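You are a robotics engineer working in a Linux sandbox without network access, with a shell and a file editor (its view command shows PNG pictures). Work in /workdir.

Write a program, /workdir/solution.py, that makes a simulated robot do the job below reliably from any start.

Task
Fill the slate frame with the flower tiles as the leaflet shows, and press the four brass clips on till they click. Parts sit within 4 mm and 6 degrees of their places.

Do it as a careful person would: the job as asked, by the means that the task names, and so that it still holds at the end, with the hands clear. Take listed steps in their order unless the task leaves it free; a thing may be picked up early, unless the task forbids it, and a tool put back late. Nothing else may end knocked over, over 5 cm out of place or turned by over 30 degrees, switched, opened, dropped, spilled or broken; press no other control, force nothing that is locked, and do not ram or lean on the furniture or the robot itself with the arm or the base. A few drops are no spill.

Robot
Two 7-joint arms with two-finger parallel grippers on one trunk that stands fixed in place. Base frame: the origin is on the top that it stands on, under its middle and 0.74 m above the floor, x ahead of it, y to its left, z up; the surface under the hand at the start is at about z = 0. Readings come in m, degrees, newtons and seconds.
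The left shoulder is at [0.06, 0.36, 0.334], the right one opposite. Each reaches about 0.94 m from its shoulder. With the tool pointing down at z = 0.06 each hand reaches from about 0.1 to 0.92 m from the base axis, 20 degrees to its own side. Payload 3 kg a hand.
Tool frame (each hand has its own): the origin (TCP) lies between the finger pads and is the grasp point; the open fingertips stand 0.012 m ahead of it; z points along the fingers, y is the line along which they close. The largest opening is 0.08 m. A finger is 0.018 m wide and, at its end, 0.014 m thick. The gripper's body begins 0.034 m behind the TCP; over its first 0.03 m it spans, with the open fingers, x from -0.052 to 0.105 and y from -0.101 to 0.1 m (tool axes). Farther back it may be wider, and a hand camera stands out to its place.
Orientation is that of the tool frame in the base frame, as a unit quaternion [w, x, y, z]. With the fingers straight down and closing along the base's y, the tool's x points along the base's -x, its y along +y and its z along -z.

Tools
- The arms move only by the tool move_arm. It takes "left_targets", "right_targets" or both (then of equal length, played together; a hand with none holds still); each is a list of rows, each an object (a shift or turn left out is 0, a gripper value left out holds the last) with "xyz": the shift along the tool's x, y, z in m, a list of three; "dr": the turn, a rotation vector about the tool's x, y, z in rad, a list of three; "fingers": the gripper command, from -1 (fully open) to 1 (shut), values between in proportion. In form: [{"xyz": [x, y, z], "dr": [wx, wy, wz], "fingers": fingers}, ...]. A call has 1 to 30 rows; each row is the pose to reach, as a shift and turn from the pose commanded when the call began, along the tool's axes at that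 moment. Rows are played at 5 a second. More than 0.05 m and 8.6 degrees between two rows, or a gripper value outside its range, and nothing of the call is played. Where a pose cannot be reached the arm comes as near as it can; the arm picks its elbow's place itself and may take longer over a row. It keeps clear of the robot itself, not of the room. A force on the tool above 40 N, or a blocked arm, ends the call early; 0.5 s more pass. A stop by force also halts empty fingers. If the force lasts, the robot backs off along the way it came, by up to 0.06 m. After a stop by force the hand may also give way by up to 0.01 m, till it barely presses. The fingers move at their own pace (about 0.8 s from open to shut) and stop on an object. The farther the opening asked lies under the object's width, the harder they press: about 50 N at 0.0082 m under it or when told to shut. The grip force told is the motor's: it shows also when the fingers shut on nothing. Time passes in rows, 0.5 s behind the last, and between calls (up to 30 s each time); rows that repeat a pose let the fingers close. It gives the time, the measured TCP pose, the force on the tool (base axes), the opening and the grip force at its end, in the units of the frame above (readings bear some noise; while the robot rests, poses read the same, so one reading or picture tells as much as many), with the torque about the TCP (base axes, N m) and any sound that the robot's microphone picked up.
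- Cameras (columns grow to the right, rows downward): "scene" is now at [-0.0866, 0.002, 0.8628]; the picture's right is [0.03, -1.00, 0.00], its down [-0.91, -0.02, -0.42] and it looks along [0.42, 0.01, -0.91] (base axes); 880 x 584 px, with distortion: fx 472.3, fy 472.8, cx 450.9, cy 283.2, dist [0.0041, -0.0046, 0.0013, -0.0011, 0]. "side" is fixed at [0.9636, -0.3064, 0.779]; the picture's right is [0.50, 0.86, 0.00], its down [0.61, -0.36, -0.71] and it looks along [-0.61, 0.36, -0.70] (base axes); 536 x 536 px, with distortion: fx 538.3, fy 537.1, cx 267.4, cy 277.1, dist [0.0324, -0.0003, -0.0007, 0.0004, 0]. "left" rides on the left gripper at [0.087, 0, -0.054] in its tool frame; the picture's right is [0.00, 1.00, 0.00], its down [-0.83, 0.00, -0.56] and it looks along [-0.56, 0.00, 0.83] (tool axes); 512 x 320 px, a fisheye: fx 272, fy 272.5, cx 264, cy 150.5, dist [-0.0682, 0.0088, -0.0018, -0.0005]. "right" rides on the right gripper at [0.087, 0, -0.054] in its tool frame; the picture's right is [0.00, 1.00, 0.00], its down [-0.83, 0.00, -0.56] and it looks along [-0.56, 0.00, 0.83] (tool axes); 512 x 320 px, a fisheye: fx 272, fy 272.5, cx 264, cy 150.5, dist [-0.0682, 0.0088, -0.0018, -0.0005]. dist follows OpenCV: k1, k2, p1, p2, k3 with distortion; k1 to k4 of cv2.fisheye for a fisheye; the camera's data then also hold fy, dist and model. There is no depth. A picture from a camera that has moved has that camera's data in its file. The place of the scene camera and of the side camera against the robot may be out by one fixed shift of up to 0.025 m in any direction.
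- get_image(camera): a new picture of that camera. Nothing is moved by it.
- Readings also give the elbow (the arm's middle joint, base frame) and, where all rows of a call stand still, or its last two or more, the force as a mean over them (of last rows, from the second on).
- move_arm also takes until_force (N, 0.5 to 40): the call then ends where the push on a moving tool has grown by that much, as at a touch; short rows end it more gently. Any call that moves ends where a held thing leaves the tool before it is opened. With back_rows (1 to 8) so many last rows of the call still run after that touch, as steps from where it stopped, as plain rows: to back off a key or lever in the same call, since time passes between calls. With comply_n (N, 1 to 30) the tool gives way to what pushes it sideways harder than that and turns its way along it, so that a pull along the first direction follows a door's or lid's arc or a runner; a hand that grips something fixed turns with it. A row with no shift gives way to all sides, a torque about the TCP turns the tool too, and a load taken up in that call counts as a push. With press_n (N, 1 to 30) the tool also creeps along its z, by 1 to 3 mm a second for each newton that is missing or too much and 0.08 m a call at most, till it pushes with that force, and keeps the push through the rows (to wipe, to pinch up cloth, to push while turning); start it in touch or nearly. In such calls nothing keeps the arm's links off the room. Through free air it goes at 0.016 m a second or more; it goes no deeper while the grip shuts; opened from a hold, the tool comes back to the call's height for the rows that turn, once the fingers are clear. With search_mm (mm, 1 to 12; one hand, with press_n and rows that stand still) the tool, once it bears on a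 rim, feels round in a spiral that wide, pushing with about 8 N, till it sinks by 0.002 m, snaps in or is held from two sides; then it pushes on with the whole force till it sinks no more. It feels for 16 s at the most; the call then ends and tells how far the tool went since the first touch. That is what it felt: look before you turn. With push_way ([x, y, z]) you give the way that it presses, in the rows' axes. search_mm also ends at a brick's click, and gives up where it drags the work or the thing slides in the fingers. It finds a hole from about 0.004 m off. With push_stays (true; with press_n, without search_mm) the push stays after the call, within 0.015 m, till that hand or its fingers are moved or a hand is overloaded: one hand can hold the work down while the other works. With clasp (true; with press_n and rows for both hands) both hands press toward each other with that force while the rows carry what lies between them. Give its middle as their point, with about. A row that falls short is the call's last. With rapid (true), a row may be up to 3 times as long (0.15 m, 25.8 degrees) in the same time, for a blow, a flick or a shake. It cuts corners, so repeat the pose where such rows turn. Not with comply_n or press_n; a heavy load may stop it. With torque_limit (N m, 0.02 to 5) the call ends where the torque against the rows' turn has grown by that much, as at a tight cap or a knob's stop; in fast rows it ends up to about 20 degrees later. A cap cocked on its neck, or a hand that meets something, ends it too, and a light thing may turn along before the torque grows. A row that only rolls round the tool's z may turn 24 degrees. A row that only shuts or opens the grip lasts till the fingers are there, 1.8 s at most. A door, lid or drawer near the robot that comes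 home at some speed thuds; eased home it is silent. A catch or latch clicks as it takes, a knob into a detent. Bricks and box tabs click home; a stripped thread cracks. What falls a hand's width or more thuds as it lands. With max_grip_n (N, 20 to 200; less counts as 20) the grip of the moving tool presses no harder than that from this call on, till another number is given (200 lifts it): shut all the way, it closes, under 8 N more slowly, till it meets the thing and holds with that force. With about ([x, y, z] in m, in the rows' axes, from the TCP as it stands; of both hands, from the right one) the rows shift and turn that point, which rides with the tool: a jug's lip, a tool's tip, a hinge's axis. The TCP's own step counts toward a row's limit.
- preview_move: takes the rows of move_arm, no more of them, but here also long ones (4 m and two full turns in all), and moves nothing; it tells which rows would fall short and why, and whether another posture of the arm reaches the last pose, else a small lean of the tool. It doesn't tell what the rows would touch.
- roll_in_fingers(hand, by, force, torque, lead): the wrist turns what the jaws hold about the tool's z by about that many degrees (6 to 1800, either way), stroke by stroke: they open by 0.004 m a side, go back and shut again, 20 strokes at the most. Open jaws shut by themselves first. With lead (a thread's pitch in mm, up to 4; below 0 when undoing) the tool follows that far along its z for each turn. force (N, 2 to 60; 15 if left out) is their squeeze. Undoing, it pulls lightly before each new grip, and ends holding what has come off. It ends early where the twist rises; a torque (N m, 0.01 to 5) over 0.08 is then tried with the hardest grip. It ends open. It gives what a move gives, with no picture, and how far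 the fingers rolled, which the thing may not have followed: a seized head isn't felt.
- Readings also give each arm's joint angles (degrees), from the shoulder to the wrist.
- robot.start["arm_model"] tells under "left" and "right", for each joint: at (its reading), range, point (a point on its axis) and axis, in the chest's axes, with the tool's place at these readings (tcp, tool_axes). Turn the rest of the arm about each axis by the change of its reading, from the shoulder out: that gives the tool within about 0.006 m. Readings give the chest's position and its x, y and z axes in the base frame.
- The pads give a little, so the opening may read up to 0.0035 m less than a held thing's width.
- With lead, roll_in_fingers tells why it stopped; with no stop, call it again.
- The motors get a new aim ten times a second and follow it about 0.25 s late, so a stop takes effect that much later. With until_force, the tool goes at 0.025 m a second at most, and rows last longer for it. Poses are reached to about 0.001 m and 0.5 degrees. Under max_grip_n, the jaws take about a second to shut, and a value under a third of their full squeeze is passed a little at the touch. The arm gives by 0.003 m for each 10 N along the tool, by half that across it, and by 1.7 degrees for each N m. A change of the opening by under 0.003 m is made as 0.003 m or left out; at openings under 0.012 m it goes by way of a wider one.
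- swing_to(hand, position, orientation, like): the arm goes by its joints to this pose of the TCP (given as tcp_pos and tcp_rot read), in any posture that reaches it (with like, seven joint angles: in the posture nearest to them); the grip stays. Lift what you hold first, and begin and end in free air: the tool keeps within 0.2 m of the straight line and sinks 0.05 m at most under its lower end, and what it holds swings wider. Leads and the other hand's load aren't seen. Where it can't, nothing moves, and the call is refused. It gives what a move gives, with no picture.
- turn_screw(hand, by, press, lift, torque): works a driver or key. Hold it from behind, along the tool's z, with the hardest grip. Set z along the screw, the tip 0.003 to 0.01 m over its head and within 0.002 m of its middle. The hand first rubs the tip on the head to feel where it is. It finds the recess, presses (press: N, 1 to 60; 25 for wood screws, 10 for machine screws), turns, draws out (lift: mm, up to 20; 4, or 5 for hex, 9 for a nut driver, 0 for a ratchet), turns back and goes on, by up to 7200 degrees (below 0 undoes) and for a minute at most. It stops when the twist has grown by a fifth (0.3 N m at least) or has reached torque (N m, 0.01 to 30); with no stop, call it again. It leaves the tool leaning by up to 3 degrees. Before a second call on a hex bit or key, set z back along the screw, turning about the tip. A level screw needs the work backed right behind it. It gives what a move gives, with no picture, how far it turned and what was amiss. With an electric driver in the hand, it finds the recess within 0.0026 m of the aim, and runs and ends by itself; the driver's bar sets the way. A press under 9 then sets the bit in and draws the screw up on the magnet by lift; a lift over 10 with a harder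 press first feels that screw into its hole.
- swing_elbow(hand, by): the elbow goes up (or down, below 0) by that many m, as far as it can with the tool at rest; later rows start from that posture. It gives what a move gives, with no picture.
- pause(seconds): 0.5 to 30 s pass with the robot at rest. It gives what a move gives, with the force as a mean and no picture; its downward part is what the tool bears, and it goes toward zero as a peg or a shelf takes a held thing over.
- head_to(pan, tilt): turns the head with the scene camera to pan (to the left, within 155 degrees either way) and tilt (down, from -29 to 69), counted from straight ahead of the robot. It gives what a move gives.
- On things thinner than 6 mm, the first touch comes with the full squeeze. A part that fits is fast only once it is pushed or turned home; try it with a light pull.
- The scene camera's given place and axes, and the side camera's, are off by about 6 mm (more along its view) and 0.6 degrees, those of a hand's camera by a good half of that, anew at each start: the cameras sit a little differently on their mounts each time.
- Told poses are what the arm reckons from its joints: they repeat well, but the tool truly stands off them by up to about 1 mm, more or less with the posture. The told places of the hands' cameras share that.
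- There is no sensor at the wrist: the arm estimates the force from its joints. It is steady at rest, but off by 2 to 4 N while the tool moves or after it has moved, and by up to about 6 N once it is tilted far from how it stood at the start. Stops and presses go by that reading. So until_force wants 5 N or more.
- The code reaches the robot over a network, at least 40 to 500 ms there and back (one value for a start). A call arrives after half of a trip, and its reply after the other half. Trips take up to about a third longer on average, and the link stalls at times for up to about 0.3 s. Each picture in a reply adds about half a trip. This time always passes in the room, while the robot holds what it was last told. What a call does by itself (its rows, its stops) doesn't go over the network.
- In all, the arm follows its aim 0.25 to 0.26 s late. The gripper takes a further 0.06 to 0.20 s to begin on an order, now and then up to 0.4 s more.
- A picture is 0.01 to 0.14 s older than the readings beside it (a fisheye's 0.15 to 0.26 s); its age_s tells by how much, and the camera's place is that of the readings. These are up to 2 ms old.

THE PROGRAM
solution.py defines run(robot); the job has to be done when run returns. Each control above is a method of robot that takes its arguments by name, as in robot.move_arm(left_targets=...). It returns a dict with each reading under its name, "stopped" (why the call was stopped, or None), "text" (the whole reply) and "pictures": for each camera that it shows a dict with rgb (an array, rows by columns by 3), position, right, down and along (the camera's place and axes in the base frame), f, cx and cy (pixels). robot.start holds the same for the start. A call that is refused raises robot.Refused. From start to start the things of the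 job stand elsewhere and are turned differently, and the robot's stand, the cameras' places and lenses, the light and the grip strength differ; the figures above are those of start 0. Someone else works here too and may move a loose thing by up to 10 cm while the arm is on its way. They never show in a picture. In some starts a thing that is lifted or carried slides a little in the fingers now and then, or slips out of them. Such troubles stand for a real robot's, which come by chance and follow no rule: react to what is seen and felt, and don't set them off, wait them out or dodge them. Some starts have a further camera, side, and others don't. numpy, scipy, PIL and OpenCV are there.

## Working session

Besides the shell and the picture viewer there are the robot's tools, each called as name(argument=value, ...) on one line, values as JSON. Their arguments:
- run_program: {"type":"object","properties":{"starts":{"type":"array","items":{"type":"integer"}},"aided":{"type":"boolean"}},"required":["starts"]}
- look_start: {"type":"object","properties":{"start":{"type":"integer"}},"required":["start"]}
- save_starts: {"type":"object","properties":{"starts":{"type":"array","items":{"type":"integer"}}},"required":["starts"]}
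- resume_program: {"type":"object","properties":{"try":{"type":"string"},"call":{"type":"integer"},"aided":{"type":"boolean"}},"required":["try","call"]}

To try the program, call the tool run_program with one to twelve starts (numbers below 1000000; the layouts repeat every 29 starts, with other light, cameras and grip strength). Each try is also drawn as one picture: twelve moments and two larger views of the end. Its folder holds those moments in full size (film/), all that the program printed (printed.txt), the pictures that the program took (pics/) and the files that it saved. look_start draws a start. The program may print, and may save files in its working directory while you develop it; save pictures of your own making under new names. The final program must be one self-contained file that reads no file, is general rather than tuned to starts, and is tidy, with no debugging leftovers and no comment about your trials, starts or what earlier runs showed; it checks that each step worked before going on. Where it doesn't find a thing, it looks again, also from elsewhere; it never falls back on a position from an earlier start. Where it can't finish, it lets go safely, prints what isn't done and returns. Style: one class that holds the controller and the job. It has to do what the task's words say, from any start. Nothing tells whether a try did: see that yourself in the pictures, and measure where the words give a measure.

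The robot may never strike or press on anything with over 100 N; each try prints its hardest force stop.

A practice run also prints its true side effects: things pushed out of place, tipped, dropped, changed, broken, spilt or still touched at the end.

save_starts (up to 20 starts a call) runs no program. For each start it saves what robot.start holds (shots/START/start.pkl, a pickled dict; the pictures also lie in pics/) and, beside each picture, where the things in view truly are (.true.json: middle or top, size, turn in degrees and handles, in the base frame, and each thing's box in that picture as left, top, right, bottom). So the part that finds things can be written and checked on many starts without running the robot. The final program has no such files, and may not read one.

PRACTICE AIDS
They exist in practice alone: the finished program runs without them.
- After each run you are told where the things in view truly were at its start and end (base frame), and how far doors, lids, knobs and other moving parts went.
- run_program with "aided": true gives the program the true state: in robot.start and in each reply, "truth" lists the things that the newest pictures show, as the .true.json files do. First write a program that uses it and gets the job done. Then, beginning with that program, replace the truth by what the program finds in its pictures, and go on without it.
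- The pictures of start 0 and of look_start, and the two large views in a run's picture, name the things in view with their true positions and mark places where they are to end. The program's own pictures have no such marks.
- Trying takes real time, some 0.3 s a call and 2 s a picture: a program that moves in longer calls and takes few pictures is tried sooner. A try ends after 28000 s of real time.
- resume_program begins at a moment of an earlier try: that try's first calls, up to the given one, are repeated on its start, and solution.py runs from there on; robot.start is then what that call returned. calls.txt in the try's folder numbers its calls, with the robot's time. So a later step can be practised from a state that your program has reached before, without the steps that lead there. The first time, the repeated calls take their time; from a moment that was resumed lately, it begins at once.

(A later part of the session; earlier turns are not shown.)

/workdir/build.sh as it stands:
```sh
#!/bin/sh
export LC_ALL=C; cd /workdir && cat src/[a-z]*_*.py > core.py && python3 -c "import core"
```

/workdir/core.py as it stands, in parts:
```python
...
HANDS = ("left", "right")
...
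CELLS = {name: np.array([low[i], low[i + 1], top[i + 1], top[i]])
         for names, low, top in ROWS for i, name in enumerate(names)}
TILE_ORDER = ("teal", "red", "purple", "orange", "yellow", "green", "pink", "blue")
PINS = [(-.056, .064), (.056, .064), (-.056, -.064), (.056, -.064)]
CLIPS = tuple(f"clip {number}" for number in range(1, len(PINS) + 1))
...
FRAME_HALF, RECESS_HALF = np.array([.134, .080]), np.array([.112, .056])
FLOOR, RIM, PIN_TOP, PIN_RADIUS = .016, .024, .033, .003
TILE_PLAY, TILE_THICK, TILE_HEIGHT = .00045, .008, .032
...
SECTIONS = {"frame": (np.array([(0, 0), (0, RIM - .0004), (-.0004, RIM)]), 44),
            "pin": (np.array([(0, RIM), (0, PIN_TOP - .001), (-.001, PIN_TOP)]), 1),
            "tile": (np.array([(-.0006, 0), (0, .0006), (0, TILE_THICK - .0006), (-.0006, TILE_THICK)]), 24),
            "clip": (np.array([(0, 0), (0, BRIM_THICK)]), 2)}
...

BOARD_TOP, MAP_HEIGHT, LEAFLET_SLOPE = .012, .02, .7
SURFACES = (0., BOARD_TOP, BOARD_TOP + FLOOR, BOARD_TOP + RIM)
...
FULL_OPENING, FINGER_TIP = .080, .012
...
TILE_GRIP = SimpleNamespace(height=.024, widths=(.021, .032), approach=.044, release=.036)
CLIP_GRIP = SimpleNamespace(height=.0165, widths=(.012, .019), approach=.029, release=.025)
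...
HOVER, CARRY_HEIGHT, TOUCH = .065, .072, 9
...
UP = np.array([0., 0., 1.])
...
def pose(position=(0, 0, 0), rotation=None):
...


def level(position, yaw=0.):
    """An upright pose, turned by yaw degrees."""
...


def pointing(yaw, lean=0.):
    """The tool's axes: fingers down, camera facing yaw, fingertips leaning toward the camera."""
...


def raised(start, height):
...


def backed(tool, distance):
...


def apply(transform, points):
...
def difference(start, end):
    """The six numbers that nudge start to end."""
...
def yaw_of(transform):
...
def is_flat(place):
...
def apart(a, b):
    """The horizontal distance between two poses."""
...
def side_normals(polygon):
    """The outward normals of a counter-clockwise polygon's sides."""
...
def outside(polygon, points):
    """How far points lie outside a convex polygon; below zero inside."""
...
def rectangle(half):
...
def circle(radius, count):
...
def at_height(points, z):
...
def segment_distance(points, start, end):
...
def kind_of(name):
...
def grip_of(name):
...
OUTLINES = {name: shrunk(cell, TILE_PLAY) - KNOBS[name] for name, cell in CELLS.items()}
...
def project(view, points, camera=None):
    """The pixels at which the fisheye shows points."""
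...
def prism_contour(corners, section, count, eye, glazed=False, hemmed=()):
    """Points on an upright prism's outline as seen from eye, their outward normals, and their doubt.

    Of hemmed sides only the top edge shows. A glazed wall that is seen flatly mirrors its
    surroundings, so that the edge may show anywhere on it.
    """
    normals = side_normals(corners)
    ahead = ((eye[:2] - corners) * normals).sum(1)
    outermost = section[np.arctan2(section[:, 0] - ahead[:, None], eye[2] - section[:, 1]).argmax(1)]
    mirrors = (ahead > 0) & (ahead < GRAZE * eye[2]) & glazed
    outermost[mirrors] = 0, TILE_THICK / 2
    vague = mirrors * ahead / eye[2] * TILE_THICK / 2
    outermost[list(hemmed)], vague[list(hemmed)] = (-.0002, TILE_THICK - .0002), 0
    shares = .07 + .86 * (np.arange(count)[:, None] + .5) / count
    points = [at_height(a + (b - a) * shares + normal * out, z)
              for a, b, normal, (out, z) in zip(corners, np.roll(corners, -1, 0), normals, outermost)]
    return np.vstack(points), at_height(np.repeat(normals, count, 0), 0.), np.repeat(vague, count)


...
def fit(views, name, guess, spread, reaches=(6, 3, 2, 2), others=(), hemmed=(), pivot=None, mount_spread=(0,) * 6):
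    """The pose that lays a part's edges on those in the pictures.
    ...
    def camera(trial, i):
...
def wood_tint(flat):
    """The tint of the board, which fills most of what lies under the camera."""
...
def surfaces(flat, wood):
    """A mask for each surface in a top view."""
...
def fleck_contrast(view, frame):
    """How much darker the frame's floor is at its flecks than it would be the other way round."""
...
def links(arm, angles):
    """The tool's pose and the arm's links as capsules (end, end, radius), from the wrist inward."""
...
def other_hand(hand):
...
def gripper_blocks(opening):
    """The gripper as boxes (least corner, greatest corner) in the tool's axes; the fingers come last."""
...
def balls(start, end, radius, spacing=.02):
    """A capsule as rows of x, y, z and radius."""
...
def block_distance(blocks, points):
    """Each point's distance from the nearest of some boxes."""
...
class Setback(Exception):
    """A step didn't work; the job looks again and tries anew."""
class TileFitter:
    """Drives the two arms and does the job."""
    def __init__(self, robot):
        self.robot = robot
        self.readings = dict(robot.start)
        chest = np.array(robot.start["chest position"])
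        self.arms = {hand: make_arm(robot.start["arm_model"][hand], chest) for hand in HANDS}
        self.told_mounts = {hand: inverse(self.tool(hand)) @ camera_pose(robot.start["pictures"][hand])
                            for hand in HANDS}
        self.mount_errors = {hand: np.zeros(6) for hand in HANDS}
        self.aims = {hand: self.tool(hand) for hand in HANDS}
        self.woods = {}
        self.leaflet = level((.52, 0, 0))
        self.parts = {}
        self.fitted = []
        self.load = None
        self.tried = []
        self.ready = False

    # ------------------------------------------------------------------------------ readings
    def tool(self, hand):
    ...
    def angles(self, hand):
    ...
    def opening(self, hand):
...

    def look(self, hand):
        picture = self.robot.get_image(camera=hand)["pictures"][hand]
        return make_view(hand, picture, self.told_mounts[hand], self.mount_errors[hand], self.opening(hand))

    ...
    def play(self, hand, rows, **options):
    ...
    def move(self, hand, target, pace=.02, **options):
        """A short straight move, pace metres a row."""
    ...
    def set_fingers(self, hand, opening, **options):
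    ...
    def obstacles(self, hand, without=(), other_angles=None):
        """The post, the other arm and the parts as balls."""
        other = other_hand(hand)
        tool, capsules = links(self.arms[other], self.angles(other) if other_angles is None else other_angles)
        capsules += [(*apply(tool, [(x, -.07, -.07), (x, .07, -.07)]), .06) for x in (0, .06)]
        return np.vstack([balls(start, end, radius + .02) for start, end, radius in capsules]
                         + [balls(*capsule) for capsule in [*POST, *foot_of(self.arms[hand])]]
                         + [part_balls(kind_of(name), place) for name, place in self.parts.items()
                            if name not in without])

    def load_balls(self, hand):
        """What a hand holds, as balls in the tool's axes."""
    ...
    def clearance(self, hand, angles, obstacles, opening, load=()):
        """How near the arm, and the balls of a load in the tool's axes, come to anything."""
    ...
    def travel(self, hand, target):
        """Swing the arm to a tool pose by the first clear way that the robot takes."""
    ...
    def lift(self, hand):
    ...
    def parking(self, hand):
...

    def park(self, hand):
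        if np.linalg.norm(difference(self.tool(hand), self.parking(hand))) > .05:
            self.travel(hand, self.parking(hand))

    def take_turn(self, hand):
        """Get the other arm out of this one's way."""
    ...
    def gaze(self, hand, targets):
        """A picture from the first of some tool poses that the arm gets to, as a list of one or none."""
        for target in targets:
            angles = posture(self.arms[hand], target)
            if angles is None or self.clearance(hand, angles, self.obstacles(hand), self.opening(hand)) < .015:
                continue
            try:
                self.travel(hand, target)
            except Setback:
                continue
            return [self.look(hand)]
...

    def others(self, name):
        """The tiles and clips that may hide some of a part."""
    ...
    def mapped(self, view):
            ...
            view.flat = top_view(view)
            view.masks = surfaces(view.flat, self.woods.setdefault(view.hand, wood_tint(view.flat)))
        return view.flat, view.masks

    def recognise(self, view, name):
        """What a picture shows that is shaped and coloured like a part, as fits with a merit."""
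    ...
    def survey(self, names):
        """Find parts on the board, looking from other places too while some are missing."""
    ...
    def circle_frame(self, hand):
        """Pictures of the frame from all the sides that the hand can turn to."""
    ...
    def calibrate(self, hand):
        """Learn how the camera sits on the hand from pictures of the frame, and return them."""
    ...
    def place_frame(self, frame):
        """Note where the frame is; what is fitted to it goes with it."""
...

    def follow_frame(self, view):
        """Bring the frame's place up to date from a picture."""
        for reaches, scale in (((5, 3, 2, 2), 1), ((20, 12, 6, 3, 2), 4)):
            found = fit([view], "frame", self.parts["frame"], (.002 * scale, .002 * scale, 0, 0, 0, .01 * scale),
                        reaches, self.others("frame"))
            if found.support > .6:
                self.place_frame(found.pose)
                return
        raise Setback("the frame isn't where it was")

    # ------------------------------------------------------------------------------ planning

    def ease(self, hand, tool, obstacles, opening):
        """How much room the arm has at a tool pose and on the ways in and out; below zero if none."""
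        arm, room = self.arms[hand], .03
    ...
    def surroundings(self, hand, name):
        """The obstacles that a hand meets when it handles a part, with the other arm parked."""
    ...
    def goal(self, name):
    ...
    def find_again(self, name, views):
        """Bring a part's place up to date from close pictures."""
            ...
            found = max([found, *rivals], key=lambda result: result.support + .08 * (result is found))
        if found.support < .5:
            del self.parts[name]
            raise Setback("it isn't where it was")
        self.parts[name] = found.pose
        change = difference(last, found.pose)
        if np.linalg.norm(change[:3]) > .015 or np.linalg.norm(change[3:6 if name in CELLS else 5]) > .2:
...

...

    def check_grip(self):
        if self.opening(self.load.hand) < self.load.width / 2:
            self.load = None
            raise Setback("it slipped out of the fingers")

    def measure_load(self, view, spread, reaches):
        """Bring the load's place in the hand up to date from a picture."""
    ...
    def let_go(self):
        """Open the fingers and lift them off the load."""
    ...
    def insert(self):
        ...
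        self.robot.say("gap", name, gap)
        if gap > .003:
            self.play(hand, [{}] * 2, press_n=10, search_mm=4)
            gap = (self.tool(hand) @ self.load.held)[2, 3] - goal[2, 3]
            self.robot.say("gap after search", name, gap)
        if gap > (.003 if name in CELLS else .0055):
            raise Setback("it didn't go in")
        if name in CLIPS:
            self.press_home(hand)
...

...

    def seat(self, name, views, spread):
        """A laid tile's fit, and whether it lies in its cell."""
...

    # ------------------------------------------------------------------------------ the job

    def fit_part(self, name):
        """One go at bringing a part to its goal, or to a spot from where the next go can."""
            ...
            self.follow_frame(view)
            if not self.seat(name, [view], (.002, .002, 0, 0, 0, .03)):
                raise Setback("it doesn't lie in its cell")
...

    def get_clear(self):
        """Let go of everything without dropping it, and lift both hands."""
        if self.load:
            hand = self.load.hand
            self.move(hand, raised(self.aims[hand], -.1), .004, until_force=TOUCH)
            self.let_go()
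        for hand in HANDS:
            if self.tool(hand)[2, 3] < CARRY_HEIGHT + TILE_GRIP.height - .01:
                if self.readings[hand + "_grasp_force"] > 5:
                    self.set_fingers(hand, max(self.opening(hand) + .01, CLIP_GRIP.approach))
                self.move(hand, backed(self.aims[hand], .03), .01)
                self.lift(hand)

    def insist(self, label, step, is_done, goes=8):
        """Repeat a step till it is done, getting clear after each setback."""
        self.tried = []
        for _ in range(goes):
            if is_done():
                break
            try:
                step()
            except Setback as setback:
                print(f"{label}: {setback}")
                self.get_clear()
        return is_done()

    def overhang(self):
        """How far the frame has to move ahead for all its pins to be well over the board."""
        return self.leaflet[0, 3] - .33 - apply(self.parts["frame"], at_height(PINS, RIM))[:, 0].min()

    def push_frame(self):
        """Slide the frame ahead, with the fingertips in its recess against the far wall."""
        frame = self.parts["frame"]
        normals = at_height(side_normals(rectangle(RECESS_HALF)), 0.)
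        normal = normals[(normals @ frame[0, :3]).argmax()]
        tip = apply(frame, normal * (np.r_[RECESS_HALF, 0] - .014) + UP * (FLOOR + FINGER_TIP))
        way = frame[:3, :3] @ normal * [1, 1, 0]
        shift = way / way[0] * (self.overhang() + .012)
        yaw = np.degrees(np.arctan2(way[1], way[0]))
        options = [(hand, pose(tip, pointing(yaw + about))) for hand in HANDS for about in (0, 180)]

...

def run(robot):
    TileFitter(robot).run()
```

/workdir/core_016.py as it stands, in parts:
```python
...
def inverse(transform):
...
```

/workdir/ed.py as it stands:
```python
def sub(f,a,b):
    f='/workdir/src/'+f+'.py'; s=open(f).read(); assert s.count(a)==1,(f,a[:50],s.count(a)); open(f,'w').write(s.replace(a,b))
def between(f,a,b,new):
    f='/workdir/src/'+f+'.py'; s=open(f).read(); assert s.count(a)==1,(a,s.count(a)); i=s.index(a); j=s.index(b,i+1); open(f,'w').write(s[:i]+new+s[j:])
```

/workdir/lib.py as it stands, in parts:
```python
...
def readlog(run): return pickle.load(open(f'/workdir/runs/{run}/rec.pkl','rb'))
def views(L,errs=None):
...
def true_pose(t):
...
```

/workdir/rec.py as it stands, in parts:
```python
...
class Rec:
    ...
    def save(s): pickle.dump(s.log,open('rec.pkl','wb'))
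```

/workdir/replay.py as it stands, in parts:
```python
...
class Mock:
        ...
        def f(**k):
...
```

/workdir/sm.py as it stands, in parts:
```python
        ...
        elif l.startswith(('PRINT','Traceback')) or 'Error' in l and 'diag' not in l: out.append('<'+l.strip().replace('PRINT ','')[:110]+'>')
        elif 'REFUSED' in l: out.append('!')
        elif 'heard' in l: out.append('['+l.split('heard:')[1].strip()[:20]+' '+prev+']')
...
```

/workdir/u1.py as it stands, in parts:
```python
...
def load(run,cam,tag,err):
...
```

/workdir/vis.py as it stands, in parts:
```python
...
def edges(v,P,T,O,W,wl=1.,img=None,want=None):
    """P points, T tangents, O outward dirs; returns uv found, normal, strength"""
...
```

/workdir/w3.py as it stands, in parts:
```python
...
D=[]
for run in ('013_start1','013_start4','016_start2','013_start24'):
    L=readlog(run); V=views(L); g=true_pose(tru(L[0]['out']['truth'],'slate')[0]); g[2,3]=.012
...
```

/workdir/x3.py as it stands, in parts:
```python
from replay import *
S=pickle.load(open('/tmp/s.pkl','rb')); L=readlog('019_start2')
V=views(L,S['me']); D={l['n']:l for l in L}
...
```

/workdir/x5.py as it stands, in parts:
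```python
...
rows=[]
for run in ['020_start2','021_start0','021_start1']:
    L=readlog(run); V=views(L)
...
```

View /workdir/v/a.png

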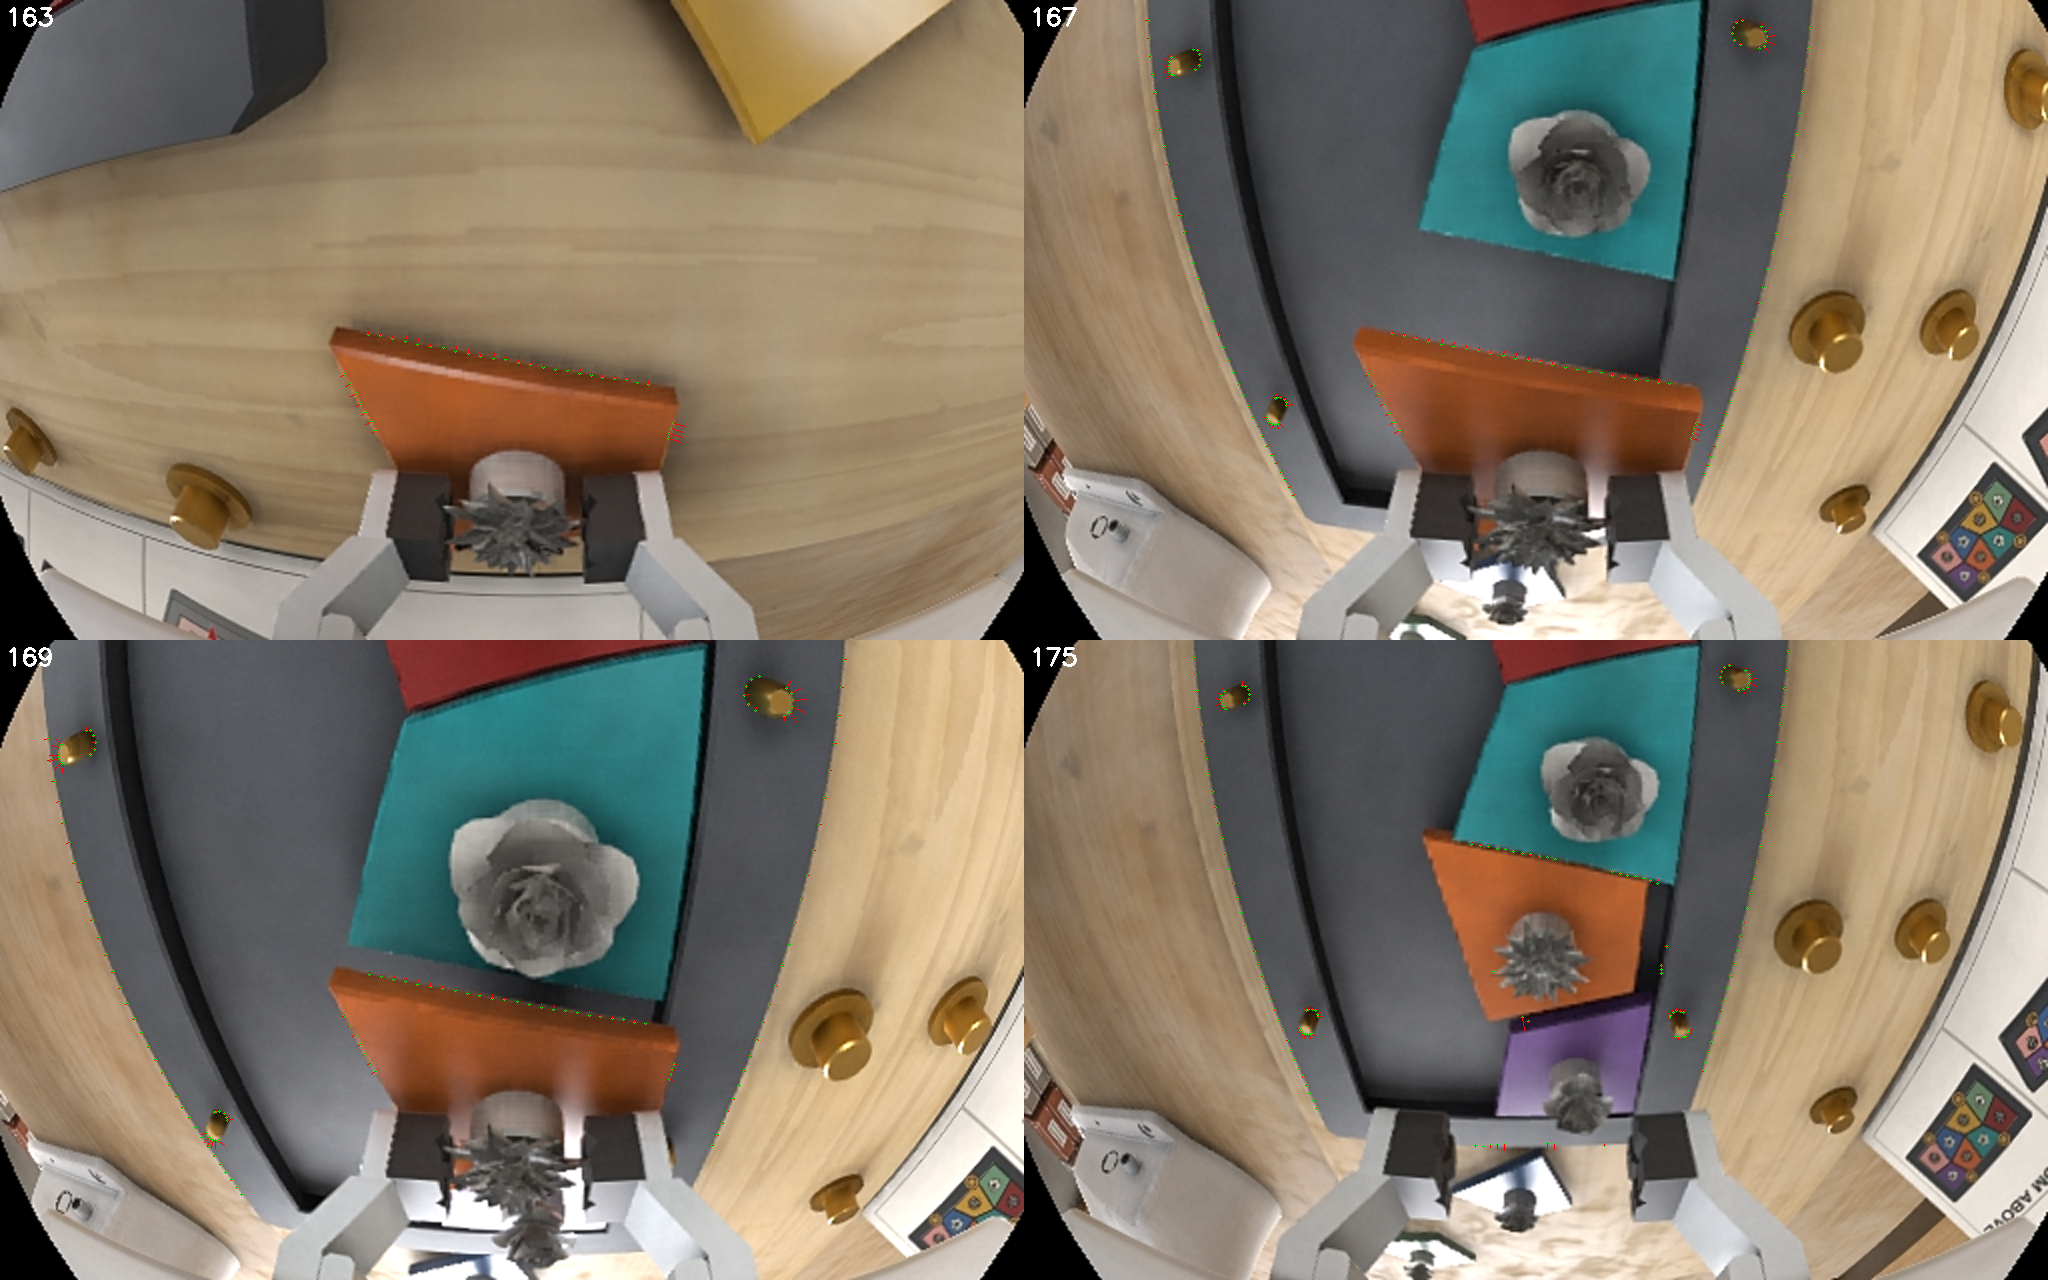

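```bash
cd /workdir && cat > x6.py <<'E'
from replay import *
import re
def mounts(run):
    me={}
    for l in open(f'runs/{run}/trace.txt'):
        m=re.match(r'# calibrate \S+ (\w+) sup \S+ mount \[(.*?)\]',l)
        if m: me[m[1]]=np.array(m[2].split(),float)/U
    return me
if __name__=='__main__':
  I=[]
  for run,n,box in (('021_start0',167,(155,150,355,240)),('020_start2',303,(155,140,355,230)),('020_start2',266,(175,150,375,240)),('021_start0',207,(155,140,355,230))):
    L=readlog(run); v=views([L[0]]+[l for l in L if l['n']==n],mounts(run))[n]
    x0,y0,x1,y1=box; im=cv2.resize(np.clip(v.rgb[y0:y1,x0:x1]*min(2.5,150/np.percentile(v.rgb,70)),0,255).astype('u1'),None,fx=5,fy=5,interpolation=cv2.INTER_CUBIC)[:,:,::-1].copy()
    t=min((t for t in v.truth if 'tile' in t['name'] and 'leaf' not in t['name']),key=lambda t:np.linalg.norm(np.array(t['centre'])-v.tool[:3,3])); k=t['name'].split()[0]
    g=true_pose(t); g[2,3]+=.0005*(t['size'][2]<.03)
    for z,c in ((0,(0,255,0)),(.008,(255,255,255))):
        O=OUTLINES[k]; P=np.vstack([np.linspace(O[i-1],O[i],12) for i in range(4)])
        for p in project(v,apply(g,at_height(P,z))): cv2.circle(im,tuple(np.rint((p-[x0,y0]+.5)*5-.5).astype(int)),2,c,-1)
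    I.append(im)
  cv2.imwrite('v/a.png',np.vstack([np.hstack(I[:2]),np.hstack(I[2:])]))
E
python3 x6.py
```

```text
(no output)
```

View /workdir/v/a.png

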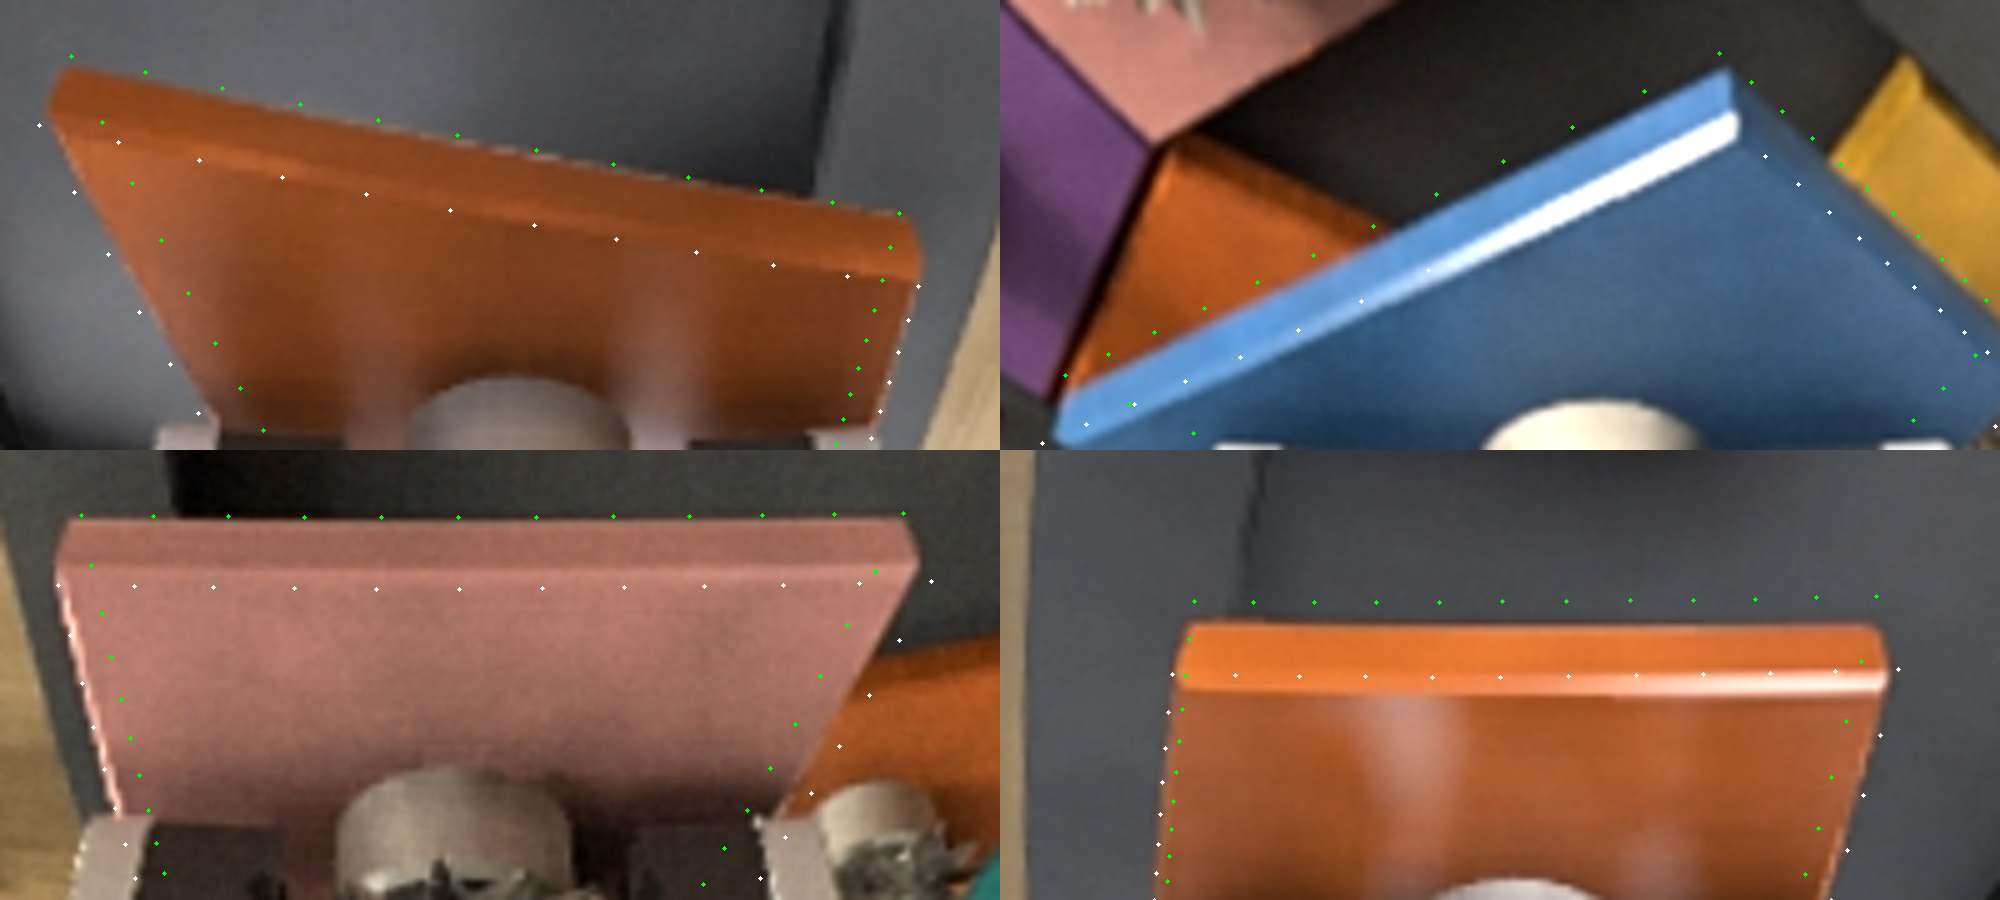

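```bash
cd /workdir && cat > x7.py <<'E'
from x6 import *
rows=[]; pins=[]
for run in ['016_start2','019_start2','020_start2','021_start0','021_start1']:
    L=readlog(run); V=views(L,mounts(run))
    for n,v in V.items():
        for t in v.truth or []:
            k=t['name'].split()[0]
            if k not in CELLS or t['tilt']>0: continue
            g=true_pose(t); z=min(SURFACES,key=lambda z:abs(z-g[2,3]))
            if abs(z-g[2,3])>.001 or z>.02 or np.linalg.norm(v.camera[:3,3]-g[:3,3])>.16: continue
            g[2,3]=z
            oth=[(u['name'].split()[0],true_pose(u)) for u in v.truth if u is not t and u['name'].split()[0] in CELLS]
            r=fit([v],k,g,(.003,.003,0,0,0,.03),(5,3,2),oth)
            if r.support<.8 or not r.edges: continue
            e=r.edges[0]; Ns=side_normals(OUTLINES[k]); side=np.argmax(e.local[:,:2]@Ns.T-(Ns*OUTLINES[k]).sum(1),1)
            N=at_height(Ns[side],0.); g=level(g[:3,3],yaw_of(r.pose))
            p0=project(v,apply(g,e.local)); p1=project(v,apply(g,e.local+1e-3*N))
            res=((e.pixels-p0)*e.across).sum(1)/((p1-p0)*e.across).sum(1)
            eye=apply(inverse(g),v.camera[:3,3])
            for i in range(4):
                if (side==i).sum()>=5: rows.append((list(CELLS).index(k),(eye[:2]-OUTLINES[k][i])@Ns[i]/eye[2],np.median(res[side==i]),eye[2]))
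    del L,V
R=np.array(rows); np.save('/tmp/r.npy',R)
for a,b in zip([-2,-.9,-.6,-.3,0,.2,.45,.7],[-.9,-.6,-.3,0,.2,.45,.7,2]):
    m=(R[:,1]>a)&(R[:,1]<=b); print('t %.1f..%.1f n %d mean %.2f med %.2f sd %.2f'%(a,b,m.sum(),R[m,2].mean(),np.median(R[m,2]),R[m,2].std()))
for i,k in enumerate(CELLS):
    m=R[:,0]==i; print(k,'far %.2f near %.2f'%(R[m&(R[:,1]<0),2].mean(),R[m&(R[:,1]>.45),2].mean()),(m&(R[:,1]>.45)).sum(), 'per side far')
E
python3 x7.py 2>&1 | grep -v Warn
```

```text
t -2.0..-0.9 n 35 mean -0.13 med -0.46 sd 1.32
t -0.9..-0.6 n 35 mean 0.23 med 0.17 sd 1.14
t -0.6..-0.3 n 61 mean 0.06 med 0.24 sd 1.00
t -0.3..0.0 n 81 mean 0.12 med 0.25 sd 0.79
t 0.0..0.2 n 31 mean -0.10 med -0.04 sd 0.73
t 0.2..0.5 n 55 mean -0.12 med -0.22 sd 1.21
t 0.5..0.7 n 54 mean -0.63 med -0.76 sd 0.76
t 0.7..2.0 n 31 mean -1.06 med -1.00 sd 0.91
red far -0.05 near -1.20 14 per side far
teal far -0.68 near -0.84 8 per side far
orange far 0.10 near -1.24 14 per side far
purple far -0.24 near -1.11 7 per side far
green far -0.59 near -0.25 5 per side far
yellow far 0.50 near -0.42 13 per side far
blue far -0.29 near -0.79 4 per side far
pink far -0.20 near -0.41 20 per side far
```

```bash
cd /workdir && cat > x8.py <<'E'
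from x6 import *
rows=[]; rf=[]
for run in ['020_start2','021_start0']:
    L=readlog(run); V=views(L,mounts(run)); fr=level((.32,-.07,.012),-90)
    for n,v in V.items():
        if np.linalg.norm(v.camera[:3,3]-fr[:3,3])>.2 or not v.truth: continue
        oth=[(u['name'].split()[-1] if 'clip' in u['name'] else u['name'].split()[0],true_pose(u)) for u in v.truth if u['name'].split()[0] in CELLS or 'clip' in u['name']]
        r=fit([v],'frame',fr,(.002,.002,0,0,0,.01),(5,3,3,3),oth)
        if r.support<.8: continue
        e=r.edges[0]; eye=apply(inverse(r.pose),v.camera[:3,3]); P=np.array(PINS)
        c=P[cdist(e.local[:,:2],P).argmin(1)]; N=e.local[:,:2]-c; N/=np.linalg.norm(N,axis=1)[:,None]
        Ns=side_normals(OUTLINES['frame']); side=np.argmax(e.local[:,:2]@Ns.T-(Ns*OUTLINES['frame']).sum(1),1); N[~e.on_pin]=Ns[side][~e.on_pin]
        p0=project(v,apply(r.pose,e.local)); p1=project(v,apply(r.pose,e.local+1e-3*at_height(N,0.)))
        res=((e.pixels-p0)*e.across).sum(1)/((p1-p0)*e.across).sum(1); t=((eye[:2]-e.local[:,:2])*N).sum(1)/(eye[2]-e.local[:,2])
        rows+=list(zip(t,res,e.on_pin))
R=np.array(rows)
for p in (1,0):
  for a,b in zip([-3,-1.3,-.9,-.6,-.3,0,.3,.6,.9],[-1.3,-.9,-.6,-.3,0,.3,.6,.9,3]):
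    m=(R[:,0]>a)&(R[:,0]<=b)&(R[:,2]==p)
    if m.any(): print('pin' if p else 'wall','t %.1f..%.1f n %d med %.2f sd %.2f'%(a,b,m.sum(),np.median(R[m,1]),R[m,1].std()))
E
python3 x8.py 2>&1 | grep -v Warn
cat > x9.py <<'E'
from replay import *
import re
# clearance to the other arm for accepted swings and refused ones
for run in ['020_start2','021_start0','021_start1','019_start2']:
    L=readlog(run); f=TileFitter(Mock(L)); out=[]
    for l in L[1:]:
        if l['call']=='swing_to':
            f.readings.update(l['st']); h=l['args']['hand']; o=other_hand(h)
            tool,caps=links(f.arms[o],f.angles(o)); ob=np.vstack([balls(*c) for c in caps])
            f.leaflet=level((9,0,0)); a=f.angles(h); t,cs=links(f.arms[h],a)
            g=min((block_distance(gripper_blocks(.044),apply(inverse(t),ob[:,:3]))-ob[:,3]).min(),min((segment_distance(ob[:,:3],s,e)-ob[:,3]).min()-r for s,e,r in cs[:4]))
            if g<.075: out.append('%d%s:%.0f'%(l['n'],h[0],g*1e3))
    print(run,out)
E
python3 x9.py
```

```text
pin t -3.0..-1.3 n 67 med -0.90 sd 1.31
pin t -1.3..-0.9 n 95 med -0.50 sd 0.47
pin t -0.9..-0.6 n 115 med -0.56 sd 0.36
pin t -0.6..-0.3 n 161 med -0.47 sd 0.33
pin t -0.3..0.0 n 146 med -0.31 sd 0.34
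pin t 0.0..0.3 n 172 med -0.16 sd 0.27
pin t 0.3..0.6 n 157 med -0.18 sd 0.34
pin t 0.6..0.9 n 99 med -0.35 sd 0.36
pin t 0.9..3.0 n 138 med -0.55 sd 0.60
wall t -3.0..-1.3 n 699 med 0.45 sd 1.17
wall t -1.3..-0.9 n 1246 med 0.18 sd 0.24
wall t -0.9..-0.6 n 649 med 0.17 sd 0.26
wall t -0.6..-0.3 n 269 med 0.12 sd 0.16
wall t -0.3..0.0 n 242 med 0.08 sd 0.14
wall t 0.0..0.3 n 657 med 0.06 sd 0.16
wall t 0.3..0.6 n 169 med 0.01 sd 0.24
020_start2 ['89l:69', '91l:54', '93l:46', '98l:56', '100l:46', '104l:53', '239r:44']
021_start0 ['83l:48', '92l:33', '256l:65', '258l:72', '261l:52', '263l:62', '268l:71']
021_start1 []
019_start2 ['74l:52', '188l:70', '189l:71', '198l:47', '228r:41']
```

```bash
cd /workdir && python3 - <<'E'
from ed import *
sub('a_head','(0, PIN_TOP - .001), (-.001, PIN_TOP)','(0, PIN_TOP - .0014), (-.001, PIN_TOP)')
sub('a_head','[(-.0006, 0), (0, .0006), (0, TILE_THICK - .0006), (-.0006, TILE_THICK)]','[(-.002, 0), (0, .002), (0, TILE_THICK - .001), (-.001, TILE_THICK)]')
sub('a_head','BOARD_TOP, MAP_HEIGHT, LEAFLET_SLOPE = .012, .02, .7','''# The board reaches at least BOARD_DEPTH from the leaflet's foot toward the robot.
BOARD_TOP, BOARD_DEPTH, MAP_HEIGHT, LEAFLET_SLOPE = .012, .345, .02, .7''')
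sub('b_vision','''    outermost[mirrors] = 0, TILE_THICK / 2
    vague = mirrors * ahead / eye[2] * TILE_THICK / 2
    outermost[list(hemmed)], vague[list(hemmed)] = (-.0002, TILE_THICK - .0002), 0
''','''    outermost[mirrors] = section[1:3].mean(0)
    vague = mirrors * ahead / eye[2] * TILE_THICK / 2
    outermost[list(hemmed)], vague[list(hemmed)] = section[-2], 0
''')
sub('d_control','radius + .02) for start','radius + .033) for start')
sub('d_control','''        self.ready = False
''','''        self.pushes = 0
        self.ready = False
''')
sub('e_look','''            view.masks = surfaces(view.flat, self.woods.setdefault(view.hand, wood_tint(view.flat)))
''','''            if view.hand not in self.woods:
                self.woods[view.hand] = wood_tint(view.flat)
            view.masks = surfaces(view.flat, self.woods[view.hand])
''')
sub('e_look','''            if angles is None or self.clearance(hand, angles, self.obstacles(hand), self.opening(hand)) < .015:
''','''            if angles is None or self.clearance(hand, angles, self.obstacles(hand), self.opening(hand),
                                                self.load_balls(hand)) < .015:
''')
between('e_look','    def follow_frame','        raise Setback("the frame isn','''    def follow_frame(self, view):
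        """Bring the frame's place up to date from a close picture, or else look for it from above."""
        last = self.parts["frame"]
        for reaches, scale, needed in (((5, 3, 2, 2), 1, .65), ((20, 12, 6, 3, 2), 4, .75)):
            found = fit([view], "frame", last, (.002 * scale, .002 * scale, 0, 0, 0, .01 * scale),
                        reaches, self.others("frame"))
            if found.support > needed:
                self.place_frame(found.pose)
                return
        self.lift(view.hand)
        for above in self.gaze(view.hand, [pose((x, last[1, 3], .3), pointing(0, 32)) for x in (.37, .41)]):
            for found in self.recognise(above, "frame")[:1]:
                self.place_frame(found.pose @ level((0, 0, 0), 180 * (found.pose[:3, 0] @ last[:3, 0] < 0)))
''')
between('f_job','        change = difference(last, found.pose)','    def check_grip','''        if apart(last, found.pose) > .015:
            raise Setback("it lies otherwise than was thought")

    def take(self, name, hand, grip):
        """Grasp a part and lift it; tell whether it lay flat."""
        self.set_fingers(hand, grip_of(name).approach)
        self.travel(hand, backed(self.parts[name] @ grip, HOVER))
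        views = []
        for back in (.032, 0):
            views.append(self.look(hand))
            self.find_again(name, views)
            tool = self.parts[name] @ grip
            if (np.linalg.norm(difference(self.aims[hand], tool)[3:]) > .3
                    or self.ease(hand, tool, self.obstacles(hand, [name]), self.opening(hand)) < -.001):
                raise Setback("it lies otherwise than was thought")
            self.move(hand, backed(tool, back), .005, until_force=TOUCH + 3)
            if np.linalg.norm(difference(self.tool(hand), backed(tool, back))[:3]) > .003:
                raise Setback("the fingers didn't get to it")
        self.set_fingers(hand, 0.)
        narrowest, widest = grip_of(name).widths
        if not (narrowest < self.opening(hand) < widest and self.is_squeezing(hand)):
            raise Setback("the grasp missed")
        place = self.parts.pop(name)
        held = inverse(self.tool(hand)) @ place
        held[1, 3] -= apply(held, UP * grip_of(name).height)[1]
        self.load = SimpleNamespace(name=name, hand=hand, held=held, width=self.opening(hand))
        self.measure_load(self.look(hand), (.0015, .001, 0, 0, 0, .04 * (name in CELLS)), (8, 4, 2, 2))
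        self.lift(hand)
        self.check_grip()
        return is_flat(place)

''')
sub('f_job','''        if found.support < .5:
            del self.parts[name]
            raise Setback("it isn't where it was")
        self.parts[name] = found.pose
''','''        if found.support < .5:
            del self.parts[name]
            raise Setback("it isn't where it was")
        self.parts[name] = found.pose
''')
sub('f_job','''        if self.opening(self.load.hand) < self.load.width / 2:
''','''        if self.opening(self.load.hand) < self.load.width / 2 or not self.is_squeezing(self.load.hand):
''')
sub('d_control','''    def look(self''','''    def is_squeezing(self, hand):
        return self.readings[hand + "_grasp_force"] > 5

    def look(self''')
sub('f_job','self.readings[hand + "_grasp_force"] > 5','self.is_squeezing(hand)')
sub('f_job','''        if gap > .003:
            self.play(hand, [{}] * 2, press_n=10, search_mm=4)
            gap = (self.tool(hand) @ self.load.held)[2, 3] - goal[2, 3]
            self.robot.say("gap after search", name, gap)
        if gap > (.003 if name in CELLS else .0055):
            raise Setback("it didn't go in")
''','''        if gap > (.002 if name in CELLS else .003):
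            self.play(hand, [{}] * 2, press_n=10, search_mm=4)
            offset = (self.tool(hand) @ self.load.held - goal)[:3, 3]
            self.robot.say("gap after search", name, offset, offset[2])
            if offset[2] > (.003 if name in CELLS else .0055):
                raise Setback("it didn't go in")
            if name in CELLS and np.hypot(*offset[:2]) > .002:
                self.move(hand, pose([*-offset[:2], .0005]) @ self.aims[hand], .001, until_force=6)
''')
between('f_job','    def seat(self','    # ------------------------------------------------------------------------------ the job','''    def is_seated(self, name, views):
        """Whether pictures show a part lying flat at its goal."""
        hemmed = []
        if name in CELLS:
            cell = CELLS[name]
            beside = (cell + np.roll(cell, -1, 0)) / 2 + .005 * side_normals(cell)
            hemmed = [i for i, point in enumerate(beside)
                      if all(outside(CELLS[other], point) > 0 for other in CELLS if other not in self.fitted)]
        spread = np.multiply((.002, .002, .002, .04, .04, .03), (1, 1, *[len(views) > 1] * 3, name in CELLS))
        found = fit(views, kind_of(name), self.goal(name), spread, others=self.others(name), hemmed=hemmed)
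        off = difference(self.goal(name), found.pose)
        self.robot.say("seat" if len(views) == 1 else "check", name, round(found.support, 2), (off * ([1e3] * 3 + [57.3] * 3)).round(1))
        return found.support > .45 and np.linalg.norm(off[:3]) < .003 and np.linalg.norm(off[3:]) < .07

''')
sub('f_job','self.seat(name, [view], (.002, .002, 0, 0, 0, .03))','self.is_seated(name, [view])')
between('f_job','    def get_clear(self','def run(robot)','''    def get_clear(self):
        """Let go of everything without dropping it, and lift both hands."""
        if self.load:
            hand = self.load.hand
            self.move(hand, raised(self.aims[hand], -self.aims[hand][2, 3]), .004, until_force=TOUCH)
            self.let_go()
        for hand in HANDS:
            if self.tool(hand)[2, 3] < CARRY_HEIGHT + TILE_GRIP.height - .01:
                if self.opening(hand) > .005:
                    self.set_fingers(hand, max(self.opening(hand) + .01 * self.is_squeezing(hand), CLIP_GRIP.release))
                self.move(hand, backed(self.aims[hand], .03), .01)
                self.lift(hand)

    def insist(self, label, step, is_done, goes):
        """Repeat a step till it is done, getting clear after each setback."""
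        self.tried = []
        for _ in range(goes):
            if is_done():
                break
            try:
                step()
            except Setback as setback:
                print(f"{label}: {setback}")
                self.get_clear()
        return is_done()

    def overhang(self):
        """How far the frame has to move ahead, so that pressing on its pins can't tip it off the board."""
        frame = self.parts["frame"]
        nearest_pin = apply(frame, at_height(PINS, RIM))[:, 0].min()
        return self.leaflet[0, 3] - BOARD_DEPTH - (frame[0, 3] + 3 * nearest_pin) / 4

    def push_frame(self):
        """Slide the frame ahead, with the fingertips in its recess against the far wall."""
        self.pushes += 1
        frame = self.parts["frame"]
        normals = at_height(side_normals(rectangle(RECESS_HALF)), 0.)
        normal = normals[(normals @ frame[0, :3]).argmax()]
        tip = apply(frame, normal * (np.r_[RECESS_HALF, 0] - .014) + UP * (FLOOR + FINGER_TIP))
        way = frame[:3, :3] @ normal * [1, 1, 0]
        shift = way / way[0] * (self.overhang() + .01)
        yaw = np.degrees(np.arctan2(way[1], way[0]))
        options = [(hand, pose(tip, pointing(yaw + about))) for hand in HANDS for about in (0, 180)]

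        def ease(option):
            hand, tool = option
            return min(self.ease(hand, stop, self.surroundings(hand, "frame"), .05) for stop in (tool, pose(shift) @ tool))

        hand, tool = max(options, key=ease)
        self.take_turn(hand)
        self.set_fingers(hand, .05)
        self.travel(hand, raised(tool, HOVER))
        self.follow_frame(self.look(hand))
        tool = self.parts["frame"] @ inverse(frame) @ tool
        self.move(hand, raised(tool, .015), .005, until_force=TOUCH)
        tool[2, 3] = BOARD_TOP + FLOOR + FINGER_TIP + .0015
        self.move(hand, tool, .0015, until_force=15)
        if self.tool(hand)[2, 3] > tool[2, 3] + .003:
            raise Setback("the fingers didn't get into the frame")
        self.move(hand, pose(shift) @ self.aims[hand], .0025, until_force=32)
        self.move(hand, pose(-.004 * way) @ self.aims[hand])
        self.lift(hand)

    def prepare(self):
        """Find the frame, learn the cameras on it, and get it to rest firmly on the board."""
        self.survey(["frame", *TILE_ORDER])
        if "frame" not in self.parts:
            raise Setback("the frame wasn't found")
        views = [view for hand in HANDS for view in self.calibrate(hand)]
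        if self.overhang() > .005 and self.pushes < 3:
            self.push_frame()
            return
        frame = self.parts["frame"]
        evidence = sum(fleck_contrast(view, frame) for view in views) / len(views)
        self.robot.say("flecks", evidence, yaw_of(frame))
        if evidence + .005 * frame[0, 1] < 0:
            self.parts["frame"] = frame @ level((0, 0, 0), 180)
        self.survey([*TILE_ORDER, *CLIPS])
        self.ready = True

    def inspect(self, names):
        """Look at the frame from all round, and strike those parts off that aren't in their places."""
        hand = HANDS[int(self.parts["frame"][1, 3] < 0)]
        self.set_fingers(hand, FULL_OPENING)
        views = self.circle_frame(hand)
        if not views:
            raise Setback("the frame can't be looked at")
        self.follow_frame(views[-1])
        for name in [name for name in names if name in self.fitted and not self.is_seated(name, views)]:
            print(f"{name}: it isn't in its place")
            self.fitted.remove(name)
            del self.parts[name]

    def fit_all(self, names):
        """Fit parts one by one and inspect them, in several rounds if need be; tell whether all are in."""
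        for _ in range(3):
            for name in names:
                self.insist(name, lambda: self.fit_part(name), lambda: name in self.fitted, 8)
            try:
                self.inspect(names)
            except Setback as setback:
                print(f"inspection: {setback}")
            if all(name in self.fitted for name in names):
                return True
        return False

    def run(self):
        for hand in HANDS:
            self.move(hand, raised(self.tool(hand), max(0, .34 - self.tool(hand)[2, 3])), .04)
        if self.insist("frame", self.prepare, lambda: self.ready, 7) and self.fit_all(TILE_ORDER):
            self.fit_all(CLIPS)
        for hand in HANDS:
            self.insist(f"{hand} arm", lambda: self.park(hand), lambda: self.is_parked(hand), 2)
        missing = [name for name in (*TILE_ORDER, *CLIPS) if name not in self.fitted]
        print("Not done: " + ", ".join(missing) if missing else "All tiles and clips are fitted.")


''')
sub('d_control','''    def park(self, hand):
        if np.linalg.norm(difference(self.tool(hand), self.parking(hand))) > .05:
''','''    def is_parked(self, hand):
        return np.linalg.norm(difference(self.tool(hand), self.parking(hand))) < .05

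    def park(self, hand):
        if not self.is_parked(hand):
''')
s=open('sm.py').read()
s=s.replace("        elif 'REFUSED' in l","        elif l.startswith('check'): out.append(('\\n  check ' if w[1]=='teal' or w[2]=='1' else '')+re.sub(r' +',' ',' '.join(w[2+(w[1]=='clip'):])).replace('-0.','-.').replace(' 0.',' .').replace('[ ','['))\n        elif 'REFUSED' in l")
open('sm.py','w').write(s)
E
./build.sh
```

```text
(no output)
```

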